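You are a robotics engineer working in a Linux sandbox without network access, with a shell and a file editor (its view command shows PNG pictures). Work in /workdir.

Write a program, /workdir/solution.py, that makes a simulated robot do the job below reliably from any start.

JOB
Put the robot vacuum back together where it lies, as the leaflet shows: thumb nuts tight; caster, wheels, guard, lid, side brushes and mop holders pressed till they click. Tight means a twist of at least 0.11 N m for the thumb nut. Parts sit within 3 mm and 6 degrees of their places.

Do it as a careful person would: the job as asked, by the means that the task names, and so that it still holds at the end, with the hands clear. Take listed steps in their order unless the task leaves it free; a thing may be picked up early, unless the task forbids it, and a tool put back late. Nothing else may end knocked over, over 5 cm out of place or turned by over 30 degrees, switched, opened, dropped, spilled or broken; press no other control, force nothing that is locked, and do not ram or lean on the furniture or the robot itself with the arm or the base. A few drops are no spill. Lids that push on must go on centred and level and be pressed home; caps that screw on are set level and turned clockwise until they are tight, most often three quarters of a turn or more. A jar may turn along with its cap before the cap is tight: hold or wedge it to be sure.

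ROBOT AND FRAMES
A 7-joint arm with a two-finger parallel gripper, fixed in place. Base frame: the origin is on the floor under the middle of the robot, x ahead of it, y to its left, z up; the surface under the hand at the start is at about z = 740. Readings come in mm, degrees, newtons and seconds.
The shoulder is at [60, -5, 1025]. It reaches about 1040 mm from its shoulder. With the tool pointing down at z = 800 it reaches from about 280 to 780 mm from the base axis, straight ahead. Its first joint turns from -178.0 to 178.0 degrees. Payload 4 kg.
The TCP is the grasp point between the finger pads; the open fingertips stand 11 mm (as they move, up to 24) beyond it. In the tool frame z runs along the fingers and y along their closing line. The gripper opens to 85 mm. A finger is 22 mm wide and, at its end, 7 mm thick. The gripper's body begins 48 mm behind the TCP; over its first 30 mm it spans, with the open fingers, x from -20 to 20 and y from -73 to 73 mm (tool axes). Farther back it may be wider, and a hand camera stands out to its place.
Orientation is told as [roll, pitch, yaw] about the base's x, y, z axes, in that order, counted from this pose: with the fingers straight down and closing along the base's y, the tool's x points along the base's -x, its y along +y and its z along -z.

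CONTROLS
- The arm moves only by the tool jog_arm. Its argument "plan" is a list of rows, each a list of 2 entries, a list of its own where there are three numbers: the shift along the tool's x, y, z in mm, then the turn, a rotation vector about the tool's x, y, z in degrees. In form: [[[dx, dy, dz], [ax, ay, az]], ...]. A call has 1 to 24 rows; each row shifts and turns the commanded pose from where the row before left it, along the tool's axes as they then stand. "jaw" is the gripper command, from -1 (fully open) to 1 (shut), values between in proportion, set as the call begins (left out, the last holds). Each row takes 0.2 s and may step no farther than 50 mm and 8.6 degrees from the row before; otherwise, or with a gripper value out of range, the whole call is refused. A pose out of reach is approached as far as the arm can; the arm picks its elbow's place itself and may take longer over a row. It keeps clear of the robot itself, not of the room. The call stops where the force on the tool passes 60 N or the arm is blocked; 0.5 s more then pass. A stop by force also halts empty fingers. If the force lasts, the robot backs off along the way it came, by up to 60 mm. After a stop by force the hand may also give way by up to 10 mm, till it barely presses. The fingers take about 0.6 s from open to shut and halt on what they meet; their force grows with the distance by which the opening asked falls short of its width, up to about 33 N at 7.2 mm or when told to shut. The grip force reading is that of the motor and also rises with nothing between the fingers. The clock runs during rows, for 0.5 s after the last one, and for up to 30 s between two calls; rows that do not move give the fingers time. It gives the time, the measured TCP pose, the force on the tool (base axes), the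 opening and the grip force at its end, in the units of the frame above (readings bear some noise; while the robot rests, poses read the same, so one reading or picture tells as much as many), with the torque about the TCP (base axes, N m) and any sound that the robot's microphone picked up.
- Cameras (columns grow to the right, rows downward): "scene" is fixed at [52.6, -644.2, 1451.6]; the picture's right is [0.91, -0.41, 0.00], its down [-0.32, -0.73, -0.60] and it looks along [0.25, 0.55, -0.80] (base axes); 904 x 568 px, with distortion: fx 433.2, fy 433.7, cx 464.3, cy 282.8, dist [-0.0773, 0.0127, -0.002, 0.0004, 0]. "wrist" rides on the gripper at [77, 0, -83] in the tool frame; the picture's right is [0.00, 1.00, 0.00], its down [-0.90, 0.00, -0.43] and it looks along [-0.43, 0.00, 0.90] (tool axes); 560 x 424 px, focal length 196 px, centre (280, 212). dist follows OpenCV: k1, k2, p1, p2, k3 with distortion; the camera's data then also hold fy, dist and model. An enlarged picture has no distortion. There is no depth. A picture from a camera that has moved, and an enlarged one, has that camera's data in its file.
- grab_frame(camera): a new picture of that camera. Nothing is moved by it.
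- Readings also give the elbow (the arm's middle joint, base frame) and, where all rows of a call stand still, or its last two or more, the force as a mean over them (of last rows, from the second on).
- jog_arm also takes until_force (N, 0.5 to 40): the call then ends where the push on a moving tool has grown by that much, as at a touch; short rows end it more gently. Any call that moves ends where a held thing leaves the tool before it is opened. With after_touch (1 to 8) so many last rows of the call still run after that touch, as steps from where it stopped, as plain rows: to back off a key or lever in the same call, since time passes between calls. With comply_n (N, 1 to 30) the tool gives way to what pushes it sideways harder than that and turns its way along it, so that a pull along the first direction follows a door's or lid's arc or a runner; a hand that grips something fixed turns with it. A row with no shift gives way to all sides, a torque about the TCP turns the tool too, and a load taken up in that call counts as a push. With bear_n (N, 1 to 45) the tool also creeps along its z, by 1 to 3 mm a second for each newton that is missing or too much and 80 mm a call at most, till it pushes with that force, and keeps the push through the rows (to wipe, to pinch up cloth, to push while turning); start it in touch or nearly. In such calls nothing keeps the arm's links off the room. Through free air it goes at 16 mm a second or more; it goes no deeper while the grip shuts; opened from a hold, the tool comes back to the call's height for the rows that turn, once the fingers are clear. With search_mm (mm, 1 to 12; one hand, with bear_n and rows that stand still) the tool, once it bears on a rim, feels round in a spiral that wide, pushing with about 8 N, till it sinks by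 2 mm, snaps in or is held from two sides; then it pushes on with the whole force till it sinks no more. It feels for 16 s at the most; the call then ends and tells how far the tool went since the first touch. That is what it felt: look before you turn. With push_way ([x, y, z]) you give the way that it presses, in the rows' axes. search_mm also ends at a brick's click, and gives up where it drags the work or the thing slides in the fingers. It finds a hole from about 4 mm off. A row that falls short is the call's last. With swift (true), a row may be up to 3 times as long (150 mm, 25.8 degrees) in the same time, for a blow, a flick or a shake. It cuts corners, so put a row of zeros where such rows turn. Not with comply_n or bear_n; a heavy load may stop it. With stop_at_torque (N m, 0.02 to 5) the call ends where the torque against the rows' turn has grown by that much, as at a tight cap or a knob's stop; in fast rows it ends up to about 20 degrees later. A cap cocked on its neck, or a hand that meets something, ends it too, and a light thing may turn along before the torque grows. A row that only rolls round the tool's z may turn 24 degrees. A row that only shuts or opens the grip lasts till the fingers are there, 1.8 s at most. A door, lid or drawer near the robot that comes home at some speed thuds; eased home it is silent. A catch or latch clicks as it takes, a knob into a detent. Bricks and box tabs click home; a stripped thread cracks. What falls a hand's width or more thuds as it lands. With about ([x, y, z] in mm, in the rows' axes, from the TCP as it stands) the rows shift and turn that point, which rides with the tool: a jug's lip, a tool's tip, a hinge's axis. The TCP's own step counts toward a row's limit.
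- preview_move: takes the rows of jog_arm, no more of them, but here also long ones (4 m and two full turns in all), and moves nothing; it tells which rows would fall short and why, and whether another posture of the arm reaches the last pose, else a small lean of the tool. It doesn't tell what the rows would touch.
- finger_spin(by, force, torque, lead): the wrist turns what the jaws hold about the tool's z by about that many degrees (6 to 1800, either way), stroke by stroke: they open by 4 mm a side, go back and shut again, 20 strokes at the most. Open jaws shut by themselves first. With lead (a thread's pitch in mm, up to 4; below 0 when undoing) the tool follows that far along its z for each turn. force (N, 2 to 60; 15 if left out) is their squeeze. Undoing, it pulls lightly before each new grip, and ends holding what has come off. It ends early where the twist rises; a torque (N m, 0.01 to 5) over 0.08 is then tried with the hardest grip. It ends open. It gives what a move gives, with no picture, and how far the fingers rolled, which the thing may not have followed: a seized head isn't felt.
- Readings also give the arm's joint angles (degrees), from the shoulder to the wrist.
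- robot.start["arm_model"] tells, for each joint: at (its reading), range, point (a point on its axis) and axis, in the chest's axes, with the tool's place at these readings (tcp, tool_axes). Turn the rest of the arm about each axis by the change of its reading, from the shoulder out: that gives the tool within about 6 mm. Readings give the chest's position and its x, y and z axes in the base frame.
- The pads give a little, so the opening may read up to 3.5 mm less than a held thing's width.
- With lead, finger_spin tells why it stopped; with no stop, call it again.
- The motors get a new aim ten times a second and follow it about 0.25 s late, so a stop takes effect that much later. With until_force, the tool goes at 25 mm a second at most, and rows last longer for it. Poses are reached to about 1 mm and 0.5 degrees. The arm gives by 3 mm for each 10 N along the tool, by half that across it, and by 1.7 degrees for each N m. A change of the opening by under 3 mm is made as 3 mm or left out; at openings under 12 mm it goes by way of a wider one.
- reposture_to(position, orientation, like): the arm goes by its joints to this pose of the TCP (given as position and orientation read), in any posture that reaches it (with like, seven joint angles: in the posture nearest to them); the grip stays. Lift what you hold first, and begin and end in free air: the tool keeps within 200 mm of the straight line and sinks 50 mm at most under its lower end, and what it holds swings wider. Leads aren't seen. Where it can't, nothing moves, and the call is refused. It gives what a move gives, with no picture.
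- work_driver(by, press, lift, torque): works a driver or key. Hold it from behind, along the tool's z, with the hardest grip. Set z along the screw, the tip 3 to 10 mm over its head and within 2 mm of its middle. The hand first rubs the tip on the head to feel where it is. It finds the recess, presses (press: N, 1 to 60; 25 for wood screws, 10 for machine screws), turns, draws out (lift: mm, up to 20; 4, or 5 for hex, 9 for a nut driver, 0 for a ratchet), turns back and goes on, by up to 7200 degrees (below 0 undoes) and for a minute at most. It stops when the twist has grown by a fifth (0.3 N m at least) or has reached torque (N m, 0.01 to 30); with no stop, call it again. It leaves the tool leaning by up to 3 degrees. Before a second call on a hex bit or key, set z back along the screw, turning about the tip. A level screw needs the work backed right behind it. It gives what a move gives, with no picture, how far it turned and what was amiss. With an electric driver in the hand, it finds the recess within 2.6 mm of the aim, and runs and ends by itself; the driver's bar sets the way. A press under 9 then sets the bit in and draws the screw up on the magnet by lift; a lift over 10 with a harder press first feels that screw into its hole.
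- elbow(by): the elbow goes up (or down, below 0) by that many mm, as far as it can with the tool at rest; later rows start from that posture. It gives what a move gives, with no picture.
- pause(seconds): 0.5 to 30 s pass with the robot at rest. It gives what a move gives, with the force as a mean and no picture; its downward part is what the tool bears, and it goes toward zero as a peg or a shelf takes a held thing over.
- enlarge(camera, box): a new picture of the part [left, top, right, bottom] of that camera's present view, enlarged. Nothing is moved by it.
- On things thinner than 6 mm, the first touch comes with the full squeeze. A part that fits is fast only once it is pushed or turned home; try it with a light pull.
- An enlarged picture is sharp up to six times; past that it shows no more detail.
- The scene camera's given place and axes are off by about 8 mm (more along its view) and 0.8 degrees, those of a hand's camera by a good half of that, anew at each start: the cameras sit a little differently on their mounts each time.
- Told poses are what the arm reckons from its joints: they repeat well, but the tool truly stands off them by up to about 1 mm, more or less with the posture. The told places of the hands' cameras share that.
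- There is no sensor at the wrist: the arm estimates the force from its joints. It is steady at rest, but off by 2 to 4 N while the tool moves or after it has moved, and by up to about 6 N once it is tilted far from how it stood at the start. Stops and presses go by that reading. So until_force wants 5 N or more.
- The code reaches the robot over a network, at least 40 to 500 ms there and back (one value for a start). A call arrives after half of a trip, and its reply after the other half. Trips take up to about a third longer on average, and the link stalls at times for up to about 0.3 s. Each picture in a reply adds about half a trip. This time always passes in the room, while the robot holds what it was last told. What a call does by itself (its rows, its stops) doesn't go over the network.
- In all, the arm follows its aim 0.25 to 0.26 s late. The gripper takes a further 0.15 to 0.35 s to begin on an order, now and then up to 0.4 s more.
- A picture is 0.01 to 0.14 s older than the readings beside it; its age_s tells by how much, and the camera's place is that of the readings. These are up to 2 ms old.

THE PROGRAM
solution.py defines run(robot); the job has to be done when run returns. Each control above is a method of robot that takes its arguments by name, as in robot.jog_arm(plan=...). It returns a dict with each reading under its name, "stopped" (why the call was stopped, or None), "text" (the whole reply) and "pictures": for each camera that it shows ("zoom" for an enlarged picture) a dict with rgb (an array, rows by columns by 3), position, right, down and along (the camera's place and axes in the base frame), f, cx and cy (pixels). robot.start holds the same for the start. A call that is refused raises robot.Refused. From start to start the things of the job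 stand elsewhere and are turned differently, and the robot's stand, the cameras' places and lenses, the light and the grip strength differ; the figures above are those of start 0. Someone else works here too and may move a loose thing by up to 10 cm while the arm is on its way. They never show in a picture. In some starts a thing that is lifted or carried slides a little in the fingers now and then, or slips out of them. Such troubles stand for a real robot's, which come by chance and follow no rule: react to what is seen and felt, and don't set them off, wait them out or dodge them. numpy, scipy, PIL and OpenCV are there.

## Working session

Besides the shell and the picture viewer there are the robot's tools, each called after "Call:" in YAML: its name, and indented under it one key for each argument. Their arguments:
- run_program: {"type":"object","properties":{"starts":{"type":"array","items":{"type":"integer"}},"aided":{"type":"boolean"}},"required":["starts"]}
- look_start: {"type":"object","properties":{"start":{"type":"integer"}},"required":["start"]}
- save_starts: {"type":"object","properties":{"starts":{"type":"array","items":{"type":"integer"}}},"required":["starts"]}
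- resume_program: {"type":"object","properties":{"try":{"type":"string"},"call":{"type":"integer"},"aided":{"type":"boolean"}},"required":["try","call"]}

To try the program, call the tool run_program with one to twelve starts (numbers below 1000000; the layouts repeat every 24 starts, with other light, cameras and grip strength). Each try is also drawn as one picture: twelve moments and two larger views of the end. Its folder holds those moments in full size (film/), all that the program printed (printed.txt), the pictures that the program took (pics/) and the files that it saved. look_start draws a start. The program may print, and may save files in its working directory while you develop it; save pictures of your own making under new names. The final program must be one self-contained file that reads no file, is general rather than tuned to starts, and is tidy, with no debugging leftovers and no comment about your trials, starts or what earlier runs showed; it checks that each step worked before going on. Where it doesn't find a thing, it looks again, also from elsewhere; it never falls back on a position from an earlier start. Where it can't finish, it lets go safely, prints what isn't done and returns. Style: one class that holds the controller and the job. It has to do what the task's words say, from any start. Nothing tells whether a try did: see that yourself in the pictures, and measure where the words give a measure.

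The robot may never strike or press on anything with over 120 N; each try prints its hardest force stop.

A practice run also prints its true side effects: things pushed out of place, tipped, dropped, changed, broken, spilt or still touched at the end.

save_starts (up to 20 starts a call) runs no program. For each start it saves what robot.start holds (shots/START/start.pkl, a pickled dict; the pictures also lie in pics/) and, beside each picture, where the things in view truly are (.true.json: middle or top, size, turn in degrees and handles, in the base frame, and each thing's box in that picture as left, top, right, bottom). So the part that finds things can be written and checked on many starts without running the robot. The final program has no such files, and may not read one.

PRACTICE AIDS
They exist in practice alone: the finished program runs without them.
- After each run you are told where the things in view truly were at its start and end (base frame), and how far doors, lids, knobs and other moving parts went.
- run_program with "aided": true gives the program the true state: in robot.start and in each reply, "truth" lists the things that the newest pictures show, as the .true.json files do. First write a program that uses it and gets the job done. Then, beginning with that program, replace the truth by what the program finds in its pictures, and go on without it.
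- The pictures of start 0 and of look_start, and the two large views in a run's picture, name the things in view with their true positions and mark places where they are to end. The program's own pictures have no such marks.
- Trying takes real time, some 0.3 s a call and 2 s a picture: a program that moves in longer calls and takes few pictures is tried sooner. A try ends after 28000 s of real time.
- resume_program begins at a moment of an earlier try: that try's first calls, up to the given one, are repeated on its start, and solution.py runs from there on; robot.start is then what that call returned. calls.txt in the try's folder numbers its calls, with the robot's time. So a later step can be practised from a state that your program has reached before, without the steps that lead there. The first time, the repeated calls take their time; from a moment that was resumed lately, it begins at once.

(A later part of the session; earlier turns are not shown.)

```bash
cd /workdir; cat dev/p1_geom.py dev/p2_things.py
```

```text
"""Reassembles the robot vacuum in the order of its leaflet.

Every thing is a small model of boxes and rods. Colours in the wrist camera say roughly where
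a thing is, its edges say exactly where. The same fit calibrates the camera on the vacuum,
measures how a part sits in the fingers and checks it in its seat.
Lengths are mm, angles degrees, poses 4x4 matrices in the base frame unless said otherwise.
"""
from itertools import islice, product
from types import SimpleNamespace as Record

import cv2
import numpy as np
from scipy.spatial.transform import Rotation

EYE = np.eye(3)
UP = EYE[2]
BOTH = (1, -1)
CORNERS = np.array([(x, y, z) for x in BOTH for y in BOTH for z in BOTH])
RING = np.array([(np.cos(angle), np.sin(angle), z) for angle in np.arange(12) * np.pi / 6 for z in BOTH])


# ---------------------------------------------------------------- poses

def turn(axis, degrees):
    return cv2.Rodrigues(np.radians(degrees) * np.asarray(axis, float))[0]


def rotvec(rotation):
    return Rotation.from_matrix(rotation).as_rotvec(degrees=True)


def pose(position=(0, 0, 0), rotation=EYE):
    frame = np.eye(4)
    frame[:3, :3], frame[:3, 3] = rotation, position
    return frame


def flat(x, y, z, yaw=0.0):
    return pose((x, y, z), turn(UP, yaw))


def inverse(frame):
    return pose(-frame[:3, :3].T @ frame[:3, 3], frame[:3, :3].T)


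def apply(frame, points):
    return np.asarray(points, float) @ frame[:3, :3].T + frame[:3, 3]


def shifted(frame, offset):
    return pose(frame[:3, 3] + offset, frame[:3, :3])


def nudged(frame, step):
    """The frame shifted by step[:3] and turned about its own origin by step[3:]."""
    return pose(frame[:3, 3] + step[:3], turn(step[3:], 1.0) @ frame[:3, :3])


def difference(frame, origin):
    """The step that nudges origin onto frame."""
    return np.r_[frame[:3, 3] - origin[:3, 3], rotvec(frame[:3, :3] @ origin[:3, :3].T)]


def heading(vector):
    return np.degrees(np.arctan2(vector[1], vector[0]))


def wrap(angle, period=360.0):
    return (angle + period / 2) % period - period / 2


def unit(vectors):
    return vectors / np.maximum(np.linalg.norm(vectors, axis=-1, keepdims=True), 1e-9)


def norm(vector):
    return float(np.linalg.norm(vector))


# ---------------------------------------------------------------- shapes

def box(size, foot, colour, at=(0, 0), bevel=0.0, yaw=0.0, base=np.eye(4)):
    """A box standing at height foot over base."""
    return Record(round=False, half=np.array(size) / 2, frame=base @ flat(*at, foot + size[2] / 2, yaw),
                  colour=colour, bevel=bevel)


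def rod(diameter, length, foot, colour, at=(0, 0), bevel=0.0, axis=EYE):
    """A cylinder standing at height foot, then turned about its middle by axis."""
    solid = box((diameter, diameter, length), foot, colour, at, bevel)
    solid.round, solid.frame = True, solid.frame @ pose(rotation=axis)
    return solid


def spread(length):
    """Evenly spaced stations between -1 and 1 for an edge of this length."""
    count = max(2, int(round(length / 2.5)))
    return (np.arange(count) + 0.5) / count * 2 - 1


def edge_rows(points, tangent, first, second, bevel=0.0):
    """Edge samples: core point, tangent, the normals of the two faces, the bevel's radius."""
    columns = np.broadcast_arrays(points - bevel * (first + second), tangent, first, second)
    return np.c_[np.hstack(columns), np.full(len(points), bevel)]


def outline(half, height, rounded=False, top=1, wall=0, bevel=0.0):
    """Edge samples round a level rectangle or circle; wall is 1 outside, -1 in a hole, 0 for paint."""
    if rounded:
        angle = spread(max(2 * np.pi * half[0], 80)) * np.pi
        out = np.c_[np.cos(angle), np.sin(angle), 0 * angle]
        points = out * half[0]
    else:
        sides = [(sign * EYE[k], EYE[1 - k] * half[1 - k] * 0.94, half[k]) for k in (0, 1) for sign in (1, -1)]
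        runs = [np.outer(spread(2 * norm(along)), along) + normal * far for normal, along, far in sides]
        out = np.vstack([np.tile(side[0], (len(run), 1)) for side, run in zip(sides, runs)])
        points = np.vstack(runs)
    return edge_rows(points + height * UP, np.cross(UP, out), top * UP, wall * out if wall else top * UP, bevel)


def moved_edges(frame, rows):
    turned = (rows[:, :12].reshape(-1, 4, 3) @ frame[:3, :3].T).reshape(-1, 12)
    turned[:, :3] += frame[:3, 3]
    return np.c_[turned, rows[:, 12]]


def paint(size, height, at=(0, 0), yaw=0.0, top=1, wall=0):
    """Edge samples of a level mark: a rectangle, or a disc where size is one number."""
    return moved_edges(flat(*at, 0, yaw), outline(np.broadcast_to(size, 2) / 2, height, np.isscalar(size), top, wall))


def mouths(size, tall):
    """Edge samples of both ends of an upright hole."""
    return [paint(size, tall, wall=-1), paint(size, 0, top=-1, wall=-1)]


def ball_edges(radius, height):
    """Edge samples that lie on a ball's outline from wherever it is seen."""
    tangents = unit(np.array([way for way in np.ndindex(3, 3, 3) if way != (1, 1, 1)]) - 1.0)
    tangents = np.vstack([tangents @ turn((1, 2, 3), degrees) for degrees in (0, 8)])
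    return edge_rows(np.tile(height * UP, (len(tangents), 1)), tangents, 0 * UP, 0 * UP, radius)


def solid_edges(solid):
    half = solid.half
    rows = [outline(half, top * half[2], solid.round, top, 1, solid.bevel) for top in BOTH]
    upright = np.outer(spread(2 * half[2]) * 0.85, half * UP)
    for sign in (1, -1):
        if solid.round:
            rows.append(edge_rows(upright, sign * UP, 0 * UP, 0 * UP, half[0]))
        else:
            rows += [edge_rows(upright + half * (sign, other, 0), UP, sign * EYE[0], other * EYE[1], solid.bevel)
                     for other in (1, -1)]
    return moved_edges(solid.frame, np.vstack(rows))


def shape(solids, rough=(), marks=(), hollows=()):
    """A model: solids with true edges, rough solids that only give colour and hide things, marks, and hollows."""
    edges = [solid_edges(solid) for solid in solids] + list(marks) + [np.zeros((0, 13))]
    solids = [*solids, *rough]
    hull = np.vstack([apply(solid.frame, solid.half * (RING if solid.round else CORNERS)) for solid in solids])
    middle = (hull.min(0) + hull.max(0)) / 2
    weights = [solid.half.prod() for solid in solids]
    return Record(solids=solids, hollows=hollows, edges=np.vstack(edges), hull=hull, middle=middle,
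                  centre=np.average([solid.frame[:3, 3] for solid in solids], 0, weights),
                  radius=1.04 * np.linalg.norm(hull - middle, axis=1).max())


def span(solid, frame, origin, rays, grow):
    """Where rays enter and leave a solid of a thing that stands at frame."""
    place, half = frame @ solid.frame, np.maximum(solid.half + grow, 0)
    origin, rays = (origin - place[:3, 3]) @ place[:3, :3], rays @ place[:3, :3]
    safe = np.where(np.abs(rays) < 1e-9, 1e-9, rays)
    one, two = (-half - origin) / safe, (half - origin) / safe
    near, far = np.maximum.reduce(list(np.minimum(one, two).T)), np.minimum.reduce(list(np.maximum(one, two).T))
    if solid.round:
        a = np.maximum(safe[:, 0] ** 2 + safe[:, 1] ** 2, 1e-12)
        b = (origin[:2] * safe[:, :2]).sum(1)
        square = b * b - a * (origin[:2] @ origin[:2] - half[0] ** 2)
        root = np.sqrt(np.maximum(square, 0))
        near = np.where(square > 0, np.maximum(near, (-b - root) / a), np.inf)
        far = np.minimum(far, (-b + root) / a)
    return near, far


def cast(things, origin, rays, grow=0.0):
    """Distance and colour at which each ray first meets one of the (shape, pose) things."""
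    depth, colour = np.full(len(rays), np.inf), np.full(len(rays), -1)
    for model, frame in things:
        line = apply(frame, model.middle) - origin
        chosen = np.flatnonzero(line @ line - (rays @ line) ** 2 < (model.radius + 2 * abs(grow)) ** 2)
        if len(chosen) == 0:
            continue
        gaps = [(*span(hollow, frame, origin, rays[chosen], -grow), hollow.colour) for hollow in model.hollows]
        for solid in model.solids:
            near, far = span(solid, frame, origin, rays[chosen], grow)
            shown = np.full(len(chosen), solid.colour)
            for enter, leave, lining in gaps:
                within = (enter < near) & (near < leave)
                near[within], shown[within] = leave[within], lining
            hit = (near < far) & (near > 0) & (near < depth[chosen])
            depth[chosen[hit]], colour[chosen[hit]] = near[hit], shown[hit]
    return depth, colour


def outside(solid, points):
    """How far the points lie outside a solid; below zero within it."""
    local = np.abs((points - solid.frame[:3, 3]) @ solid.frame[:3, :3])
    if solid.round:
        local = np.c_[np.hypot(local[:, 0], local[:, 1]), np.zeros(len(local)), local[:, 2]]
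    gap = local - solid.half
    return np.linalg.norm(np.maximum(gap, 0), axis=1) + np.minimum(gap.max(1), 0)


def clearance(things, points, enough=80.0):
    """Distance from each point to the nearest of the (shape, pose) things, up to enough."""
    best = np.full(len(points), enough)
    for model, frame in things:
        local = (points - frame[:3, 3]) @ frame[:3, :3]
        chosen = np.flatnonzero(np.linalg.norm(local - model.middle, axis=1) < model.radius + enough)
        if len(chosen):
            gap = np.min([outside(solid, local[chosen]) for solid in model.solids], 0)
            gap = np.max([gap, *[-outside(hollow, local[chosen]) for hollow in model.hollows]], 0)
            best[chosen] = np.minimum(best[chosen], gap)
    return best


# ---------------------------------------------------------------- edges in pictures

def project(view, points):
    local = (points - view.frame[:3, 3]) @ view.frame[:3, :3]
    return view.centre + view.f * local[..., :2] / np.maximum(local[..., 2:], 1.0)


def rays_through(view, pixels):
    return unit(np.c_[(pixels - view.centre) / view.f, np.ones(len(pixels))]) @ view.frame[:3, :3].T


def in_picture(view, pixels, margin=0.0):
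    return ((pixels > margin) & (pixels < np.array(view.rgb.shape[1::-1]) - margin)).all(-1)


def visible_edges(view, model, frame, others=()):
    """The model's edge points that the view can see, their tangents, and which are on the outline."""
    rows = moved_edges(frame, model.edges)
    core, tangent, first, second, bevel = np.split(rows, [3, 6, 9, 12], axis=1)
    eye = view.frame[:3, 3]
    sight = unit(eye - core)
    facing = np.c_[(first * sight).sum(1), (second * sight).sum(1)]
    limb = ~first.any(1)
    rim = limb | (facing.min(1) < 0.08)
    across = unit(np.cross(tangent, sight))
    across *= np.where(limb, 1, np.sign((across * (first + second)).sum(1)))[:, None]
    points = core + bevel * np.where(rim[:, None], across, unit(first + second))
    keep = (limb | (facing.max(1) > 0.08)) & (np.abs((tangent * sight).sum(1)) < 0.95)
    keep &= in_picture(view, project(view, points), 4)
    points, tangent, rim = points[keep], tangent[keep], rim[keep]
    distance, rays = np.linalg.norm(points - eye, axis=1), unit(points - eye)
    keep = cast([(model, frame)], eye, rays, -0.5)[0] > distance - 1.5
    keep &= cast(others, eye, rays, 1.0)[0] > distance - 2.5
    return points[keep], tangent[keep], rim[keep]


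def match_edges(view, points, tangent, reach):
    """For each edge point, the best change of colour within reach mm across it in the picture."""
    pixels = project(view, points)
    along = unit(project(view, points + tangent) - pixels)
    normal = along[:, ::-1] * (1, -1)
    scale = view.f / ((points - view.frame[:3, 3]) @ view.frame[:3, 2])
    limit = np.maximum(reach * scale, 2.0)
    steps = np.arange(-int(limit.max()) - 2, int(limit.max()) + 3)
    profile = 0
    for slide in (-2, 0, 2):
        grid = (pixels + slide * along - 0.5)[:, None] + steps[None, :, None] * normal[:, None]
        profile += cv2.remap(view.smooth, grid.astype(np.float32), None, cv2.INTER_LINEAR, borderMode=cv2.BORDER_REPLICATE)
    slope = np.linalg.norm(profile[:, 2:] - profile[:, :-2], axis=2) / 3
    before, middle, after = slope[:, :-2], slope[:, 1:-1], slope[:, 2:]
    contrast = middle / (profile[:, 2:-2].mean(2) / 3 + 25)
    offsets = steps[2:-2] / limit[:, None]
    merit = np.where((middle >= before) & (middle > after) & (np.abs(offsets) <= 1),
                     np.sqrt(contrast) * np.exp(-offsets ** 2), 0)
    best = (np.arange(len(points)), merit.argmax(1))
    bend = np.minimum(before[best] - 2 * middle[best] + after[best], -1e-6)
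    offset = steps[2:-2][best[1]] + np.clip(0.5 * (before[best] - after[best]) / bend, -0.5, 0.5)
    weight = np.where(merit[best] > 0, np.clip(contrast[best] / 0.12 - 0.3, 0, 1), 0)
    return Record(points=points, normal=normal, scale=scale, weight=weight,
                  level=(pixels * normal).sum(1) + offset)


def edge_misses(view, match, points=None):
    """How far, in mm, the model's edge points lie from the edges found for them."""
    pixels = project(view, match.points if points is None else points)
    return ((pixels * match.normal).sum(1) - match.level) / match.scale


def robust_step(miss, slope, weight, reach, prior, drift):
    """The least-squares step for linearised misses that pays little heed to the stray ones."""
    step = np.zeros(len(drift))
    for _ in range(5):
        trust = weight / (1 + ((miss + slope @ step) / (0.35 * reach)) ** 2) ** 2 / 0.8 ** 2
        step = -np.linalg.solve(slope.T * trust @ slope + prior, slope.T * trust @ miss + prior @ drift)
    return step


def fit(views, model, frame, doubt, others=(), reaches=(3.0, 2.0, 1.2, 0.7, 0.5), axes=EYE):
    """Refines a pose on the edges in the views; doubt holds its six errors along and about axes.

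    Returns the pose and the share of the model's outline that lies on an edge in the pictures.
    """
    guess, support = frame, 0.0
    basis = np.kron(np.eye(2), axes)
    prior = basis / np.square(doubt) @ basis.T
    for reach in reaches:
        seen = [(view, visible_edges(view, model, frame, [*others, *view.hand])) for view in views]
        seen = [(view, match_edges(view, points, tangent, reach), rim)
                for view, (points, tangent, rim) in seen if len(points) > 5]
        if not seen:
            return guess, 0.0
        local = [apply(inverse(frame), match.points) for _, match, _ in seen]
        weight = np.concatenate([match.weight * np.where(rim, 1, 0.6) for _, match, rim in seen])

        def misses(trial):
            return np.concatenate([edge_misses(view, match, apply(trial, points))
                                   for (view, match, _), points in zip(seen, local)])

        miss = misses(frame)
        slope = np.array([misses(nudged(frame, step)) - miss for step in 0.01 * np.eye(6)]).T / 0.01
        step = robust_step(miss, slope, weight, reach, prior, difference(frame, guess))
        frame = nudged(frame, step)
        counts = np.concatenate([np.where(rim, 1, 0.3) for _, _, rim in seen])
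        near = np.abs(miss + slope @ step) < np.concatenate([0.3 + 0.5 / match.scale for _, match, _ in seen])
        support = float((counts * near * np.concatenate([m.weight > 0.15 for _, m, _ in seen])).sum() / counts.sum())
    return frame, support
from p1_geom import *  #DEV


# ---------------------------------------------------------------- the things of the job

WOOD, DARK, LIGHT, RED, YELLOW, GREEN, TEAL, SKY, BLUE, PURPLE, STEEL, MIXED, UNSEEN = range(13)
CLICK, THREAD = "click", "thread"
ALONG_X, ALONG_Y = turn(EYE[1], 90), turn(EYE[0], 90)
DECK_HEIGHT = 66.0

# The vacuum's frame lies in the middle of its deck, with x toward the caster.
STUDS = [(80, 51 * side) for side in BOTH]
BRUSH_PEGS = [(96, 106 * side) for side in BOTH]
MOP_PEGS = [(-87, 93 * side) for side in BOTH]
WHEEL_BAYS = [(0, 127 * side) for side in BOTH]
POCKETS = [((31, 31), 20, (132, 0)), ((39, 77), 31, (80, 0)), ((27, 71), 22, (-58, 0)), ((57, 99), 40, (-109, 0)),
           *[((89, 37), 30, at) for at in WHEEL_BAYS]]
SENSORS = [((x, y * side), yaw * side) for x, y, yaw in ((137.6, 58.4, 23), (60.8, 136.5, 66), (-131.8, 70.1, 152))
           for side in BOTH]
VACUUM = shape(
    [],
    [rod(330, DECK_HEIGHT - 0.5, -DECK_HEIGHT, LIGHT), *[rod(6, 14, 0, MIXED, at) for at in STUDS],
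     *[rod(10, 9, 0, MIXED, at) for at in BRUSH_PEGS + MOP_PEGS],
     *[rod(32, 0.2, -0.4, YELLOW, at) for at in BRUSH_PEGS], *[rod(40, 0.2, -0.4, TEAL, at) for at in MOP_PEGS]],
    [*[paint(size, 0, at) for size, _, at in POCKETS], paint((74.7, 187.2), 0),
     *[paint(31.9, 0.3, at) for at in BRUSH_PEGS], *[paint(39.8, 0.3, at) for at in MOP_PEGS],
     *[paint((6.6, 15.6), 0.3, at, yaw) for at, yaw in SENSORS]],
    [box((*size, 99), -depth, colour, at) for size, depth, at, colour in
     [((74.7, 187.2), 4, (0, 0), LIGHT), ((54, 138), 30, (0, 0), DARK), ((28.5, 165), 26.5, (0, 0), DARK),
      *[(*pocket, DARK) for pocket in POCKETS]]])

# The leaflet's frame lies in the middle of its front foot, with x toward the wall.
LEAFLET_FACE = pose(rotation=turn(EYE[1], -60)) @ pose((152, 0, 0))
LEAFLET = shape([], [box((304, 427, 1), -1, LIGHT, base=LEAFLET_FACE), box((304, 427, 1), 0, MIXED, (152, 0)),
                     box((304, 427, 1), -1, MIXED, base=flat(304, 0, 0, 180) @ LEAFLET_FACE)],
                [moved_edges(LEAFLET_FACE, paint((304, 427), 0))])
WALL = shape([], [box((100, 3000, 1200), 0, MIXED, (50, 0))])


def grip(width, height, floor, yaw=90, at=(0, 0), seats=True):
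    """Where the pads may hold a part: closing along yaw (None: any), with no fingertip under floor."""
    return Record(width=width, point=np.r_[at, height], floor=floor, yaw=yaw, seats=seats, frame=np.eye(4))


def end_grip(tall):
    """A grip from underside to top, for a part that lies on its side."""
    hold = grip(tall, -1, -9, at=(0, -tall / 2), seats=False)
    hold.frame = pose(rotation=ALONG_Y.T)
    return hold


def kind(name, model, grips, seats, level, entry, top, period=180, yaw=90, rolls=(0,), fastening=None, straddle=0.0,
         soft=False, give=0.0, two_sided=False):
    """A sort of part. Its frame lies in the middle of its underside, with x along its length.

    Seated, that frame lies at one of the seats, at the height level over the deck and turned by yaw;
    entry is the height at which it first meets the vacuum. It looks the same after a turn by period
    (0: round), and upside down if it is two_sided; it mostly lies rolled about its x by one of rolls.
    The fingertips, opened to straddle, push it home at its own height top, where it may yield by give.
    """
    main = max((solid for solid in model.solids if solid.colour != MIXED), key=lambda solid: solid.half.prod())
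    return Record(name=name, model=model, grips=grips, seats=seats, level=level, entry=entry, top=top, period=period,
                  yaw=yaw, rolls=rolls, fastening=fastening, straddle=straddle, soft=soft, give=give,
                  two_sided=two_sided, colour=main.colour)


def arm_of_brush(size, foot, colour, radius, bevel=0.0):
    return [box(size, foot, colour, turn(UP, yaw)[:2, 0] * radius, bevel, yaw=yaw) for yaw in (0, 120, 240)]


KINDS = [
    kind("water cartridge",
         shape([box((70.1, 26.1, 32.1), 0, SKY, bevel=1.6)], [rod(14, 1, 32, MIXED)], [paint(13.8, 32.8)]),
         [grip(26, 24, 2), grip(70, 24, 2, 0), end_grip(32)], [(-58, 0)], -22, 0, 32, rolls=(0, 90, 180)),
    kind("ball caster",
         shape([box((30.1, 30.1, 30.1), 0, LIGHT, bevel=1.6)], [rod(21, 6, 30, STEEL), rod(14, 4, 36, STEEL)],
               [ball_edges(12, 29)]),
         [grip(30, 21, 2), grip(30, 21, 2, 0), end_grip(41)], [(132, 0)], -20, 0, 41, 90, rolls=(0, 90),
         fastening=CLICK),
    kind("battery pack",
         shape([box((76.1, 38.1, 30.1), 0, BLUE, bevel=1.6)], [box((54.5, 20.7, 0.3), 30, LIGHT)],
               [paint((54.5, 20.7), 30.2)]),
         [grip(38, 21, 2), grip(76, 21, 2, 0, seats=False), end_grip(30)], [(80, 0)], -31, 0, 30, rolls=(0, 90, 180)),
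    kind("battery cover",
         shape([box((126.1, 49.6, 3.3), 0, DARK), box((40, 11.9, 12), 3.3, DARK, bevel=1.6)], [],
               [paint(7.7, 3.3, (51.1 * side, 0)) for side in BOTH]),
         [grip(12, 11, 4.5), grip(40, 11, 4.5, 0)], [(80, 0)], 0, 14, 15),
    kind("thumb nut",
         shape([rod(21.8, 10.8, 0, MIXED)], [rod(22, 0.4, 11.4, YELLOW)], [paint(6.5, 11.8)],
               [rod(6.5, 99, -40, MIXED)]),
         [grip(22.5, 8, 1.5, None), end_grip(12)], STUDS, 3.5, 14, 12.3, 0, rolls=(0, 90), fastening=THREAD,
         two_sided=True),
    kind("brush roller",
         shape([box((12, 27.6, 22.3), 0, YELLOW, (75.9 * side, 0), 1) for side in BOTH],
               [rod(25, 138, 14 - 69, RED, axis=ALONG_X)]),
         [grip(26, 13, 2)], [(0, 0)], -26.5, -4, 27),
    kind("roller guard",
         shape([box((186.1, 73.5, 4), 0, DARK), *[box((36.1, 9.1, 12), 4, MIXED, (0, 24.5 * side), 1.6) for side in BOTH]],
               [], mouths((142, 38.7), 4), [box((142, 38.7, 99), -40, DARK)]),
         [grip(58, 11.5, 5.2), *[grip(36, 11.5, 5.2, 0, (0, 24.5 * side), False) for side in BOTH]],
         [(0, 0)], -4, 0, 16, fastening=CLICK, straddle=42),
    kind("dust cassette",
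         shape([box((98, 56, 40.1), 0, PURPLE, bevel=0.8)], [], mouths((75.3, 43.8), 40.1)[:1],
               [box((75.3, 43.8, 99), 10, MIXED)]),
         [grip(56, 30, 2), *[grip(11.4, 30, 14, 0, (43.3 * side, 0), False) for side in BOTH]],
         [(-109, 0)], -40, 0, 40, straddle=44),
    kind("foam filter",
         shape([box((74.2, 42.2, 12.1), 0, DARK, bevel=1.8)]),
         [grip(42, 11, 1.5), grip(74, 9, 1.5, 0, seats=False)], [(-109, 0)], -30, 0, 12, soft=True, give=3,
         two_sided=True),
    kind("pleated filter",
         shape([box((74.1, 42.1, 14.2), 0, GREEN, bevel=1.8)], [box((66, 34, 0.4), 14, LIGHT)],
               [paint((66.1, 34.1), 14.3)]),
         [grip(42, 12, 1.5), grip(74, 9, 1.5, 0, seats=False)], [(-109, 0)], -18, 0, 14, rolls=(0, 180), give=5),
    kind("cassette lid",
         shape([box((97.9, 55.9, 3), 3, PURPLE), box((39.6, 12.1, 11.7), 6, PURPLE, bevel=1.6)],
               [box((74, 42, 3), 0, PURPLE)]),
         [grip(12, 13.5, 7.2), grip(40, 13.5, 7.2, 0)], [(-109, 0)], -3, 0, 18, fastening=CLICK),
    kind("side brush",
         shape([rod(26.2, 12.8, 0, YELLOW), *arm_of_brush((9.2, 5.7, 2.9), 0.9, YELLOW, 17.5, 0.8)],
               [rod(22, 2.1, 12.8, YELLOW), *arm_of_brush((16, 4, 2), 1, DARK, 31)],
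               [paint(22, 14.9), paint(10, 0, top=-1, wall=-1)]),
         [grip(26, 11, 5, None)], BRUSH_PEGS, 0, 9, 15.2, 120, fastening=CLICK),
    kind("drive wheel",
         shape([box((88.1, 36.2, 30), 0, DARK, bevel=1.6), rod(59.8, 19, 32.2 - 9.5, DARK, axis=ALONG_Y),
                rod(38.2, 20.5, 32.2 - 10.25, LIGHT, axis=ALONG_Y)]),
         [grip(20.4, 41, 31), grip(60, 33, 32, 0, seats=False), end_grip(62)], WHEEL_BAYS, -30, 0, 62, yaw=0,
         rolls=(0, 90), fastening=CLICK),
    kind("mop holder",
         shape([rod(72.4, 3.3, 0, TEAL), rod(24.1, 11.9, 3.3, TEAL, bevel=0.9)]),
         [grip(24, 11, 4.5, None)], MOP_PEGS, 1.5, 9, 15.6, 0, fastening=CLICK),
    kind("mop pad",
         shape([rod(58.3, 13.5, 0, LIGHT, bevel=0.4)], [], mouths(25.4, 13.5), [rod(25.4, 99, -40, LIGHT)]),
         [grip(58, 8.5, 1.5, None)], MOP_PEGS, 4.5, 17, 13.7, 0, straddle=36, two_sided=True),
]


# ---------------------------------------------------------------- the arm and its hand

FLIP = np.diag([1.0, -1.0, -1.0])
OPEN = 85.0


def pointing(side, lean=0.0):
    """Tool axes with the camera toward the heading side and the fingers leaning that way from straight down."""
    return turn(UP, side) @ turn(EYE[1], -lean) @ FLIP


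def fingertip(opening):
    """How far the fingertips stand beyond the TCP; they swing on links as the hand opens."""
    return np.sqrt(57.15 ** 2 - (opening / 2 - 5.5) ** 2) - 32.9


def hand_shape(opening):
    """What of the hand hides things from its camera, in the tool frame."""
    tip, inner = fingertip(opening), opening / 2
    return shape([], [box((76, 90, 40), -100, UNSEEN), *[
        box((width, thick, tall), tip - back - tall, UNSEEN, (0, side * (inner + gap + thick / 2)))
        for width, thick, tall, back, gap in ((22, 7.5, 38, 0, 0), (22, 16, 26, 13, 0), (40, 76 - inner, 70, 33, -3))
        for side in BOTH]])


def hand_balls(opening):
    """Balls (x, y, z, radius) in the tool frame that cover the hand and the wrist."""
    tip, inner = fingertip(opening), opening / 2
    balls = [(x, side * (inner + out), tip - back, radius) for side in BOTH
             for x, out, back, radius in ((-8, 3.5, 3.5, 3.5), (0, 3.5, 3.5, 3.5), (8, 3.5, 3.5, 3.5), (-6, 5, 13, 6),
                                          (6, 5, 13, 6), (-4, 8, 25, 9), (4, 8, 25, 9), (-6, 11, 40, 13), (6, 11, 40, 13),
                                          (-7, 21, 52, 12), (7, 21, 52, 12))]
    balls += [(0, y, -66, 22) for y in (-52, -20, 20, 52)] + [(0, 0, z, 46) for z in range(-112, -330, -35)]
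    return np.array(balls + [(84, 0, -98, 27), (62, 28, -165, 32), (62, -28, -165, 32), (-46, 0, -125, 24)])


def arm_sizes(start):
    model = start["arm_model"]
    joints = np.array(model["point"]) + start["chest position"]
    return Record(shoulder=np.r_[joints[0, :2], joints[1, 2]], upper=norm(joints[3] - joints[1]),
                  fore=norm(joints[5] - joints[3]), hand=norm(np.array(model["tcp"]) - model["point"][5]))


def posture(arm, tool, least_lift=5.0):
    """Joint angles with the elbow straight up, or None where the pose is not comfortably reached."""
    line = tool[:3, 3] - arm.hand * tool[:3, 2] - arm.shoulder
    reach = norm(line)
    if not 240 < reach < arm.upper + arm.fore - 7 or norm(line[:2]) < 150:
        return None
    lift = np.degrees(np.arccos(line[2] / reach) - np.arccos(
        (arm.upper ** 2 + reach ** 2 - arm.fore ** 2) / (2 * arm.upper * reach)))
    elbow = np.degrees(np.arccos((reach ** 2 - arm.upper ** 2 - arm.fore ** 2) / (2 * arm.upper * arm.fore)))
    wrist = (turn(UP, heading(line)) @ turn(EYE[1], lift + elbow)).T @ tool[:3, :3]
    roll, bend = -heading(wrist[:, 2]), np.degrees(np.arccos(np.clip(wrist[2, 2], -1, 1)))
    spin = wrap(180 - heading(wrist[2, :2] * (-1, 1)))
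    if lift < least_lift or abs(roll) > 110 or not 10 < bend < 109 or abs(spin) > 160:
        return None
    return np.array([heading(line), lift, 0, elbow, roll, bend, spin])


def around_shoulder(arm, tool):
    """A pose as bearing, radius, height, lean (two angles) and twist, all seen from the shoulder."""
    line = tool[:3, 3] - arm.shoulder
    axes = turn(UP, -heading(line)) @ tool[:3, :3]
    lean = unit(np.cross(-UP, axes[:, 2])) * np.degrees(np.arccos(np.clip(-axes[2, 2], -1, 1)))
    return np.r_[heading(line), norm(line[:2]), line[2], lean[:2], heading(turn(-lean, 1.0) @ axes[:, 0])]


def from_shoulder(arm, numbers):
    bearing = turn(UP, numbers[0])
    return pose(arm.shoulder + bearing @ (numbers[1], 0, numbers[2]),
                bearing @ turn(np.r_[numbers[3:5], 0], 1.0) @ pointing(numbers[5]))


def swing(arm, start, goal):
    """Poses from start to goal round the shoulder, twisting the way that the last joint allows."""
    first, last = around_shoulder(arm, start), around_shoulder(arm, goal)
    change = last - first
    travel = norm(np.r_[np.radians(change[0]) * max(first[1], last[1]), change[1:3]])
    count = int(max(travel / 44, norm(np.r_[change[3:5], abs(change[0]) + abs(change[5])]) / 7.5)) + 1
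    return [from_shoulder(arm, first + change * (k + 1) / count) for k in range(count)]


def straight(start, goal, stride=48.0):
    change = difference(goal, start)
    count = int(max(norm(change[:3]) / stride, norm(change[3:]) / 8.3)) + 1
    return [nudged(start, change * (k + 1) / count) for k in range(count)]
```

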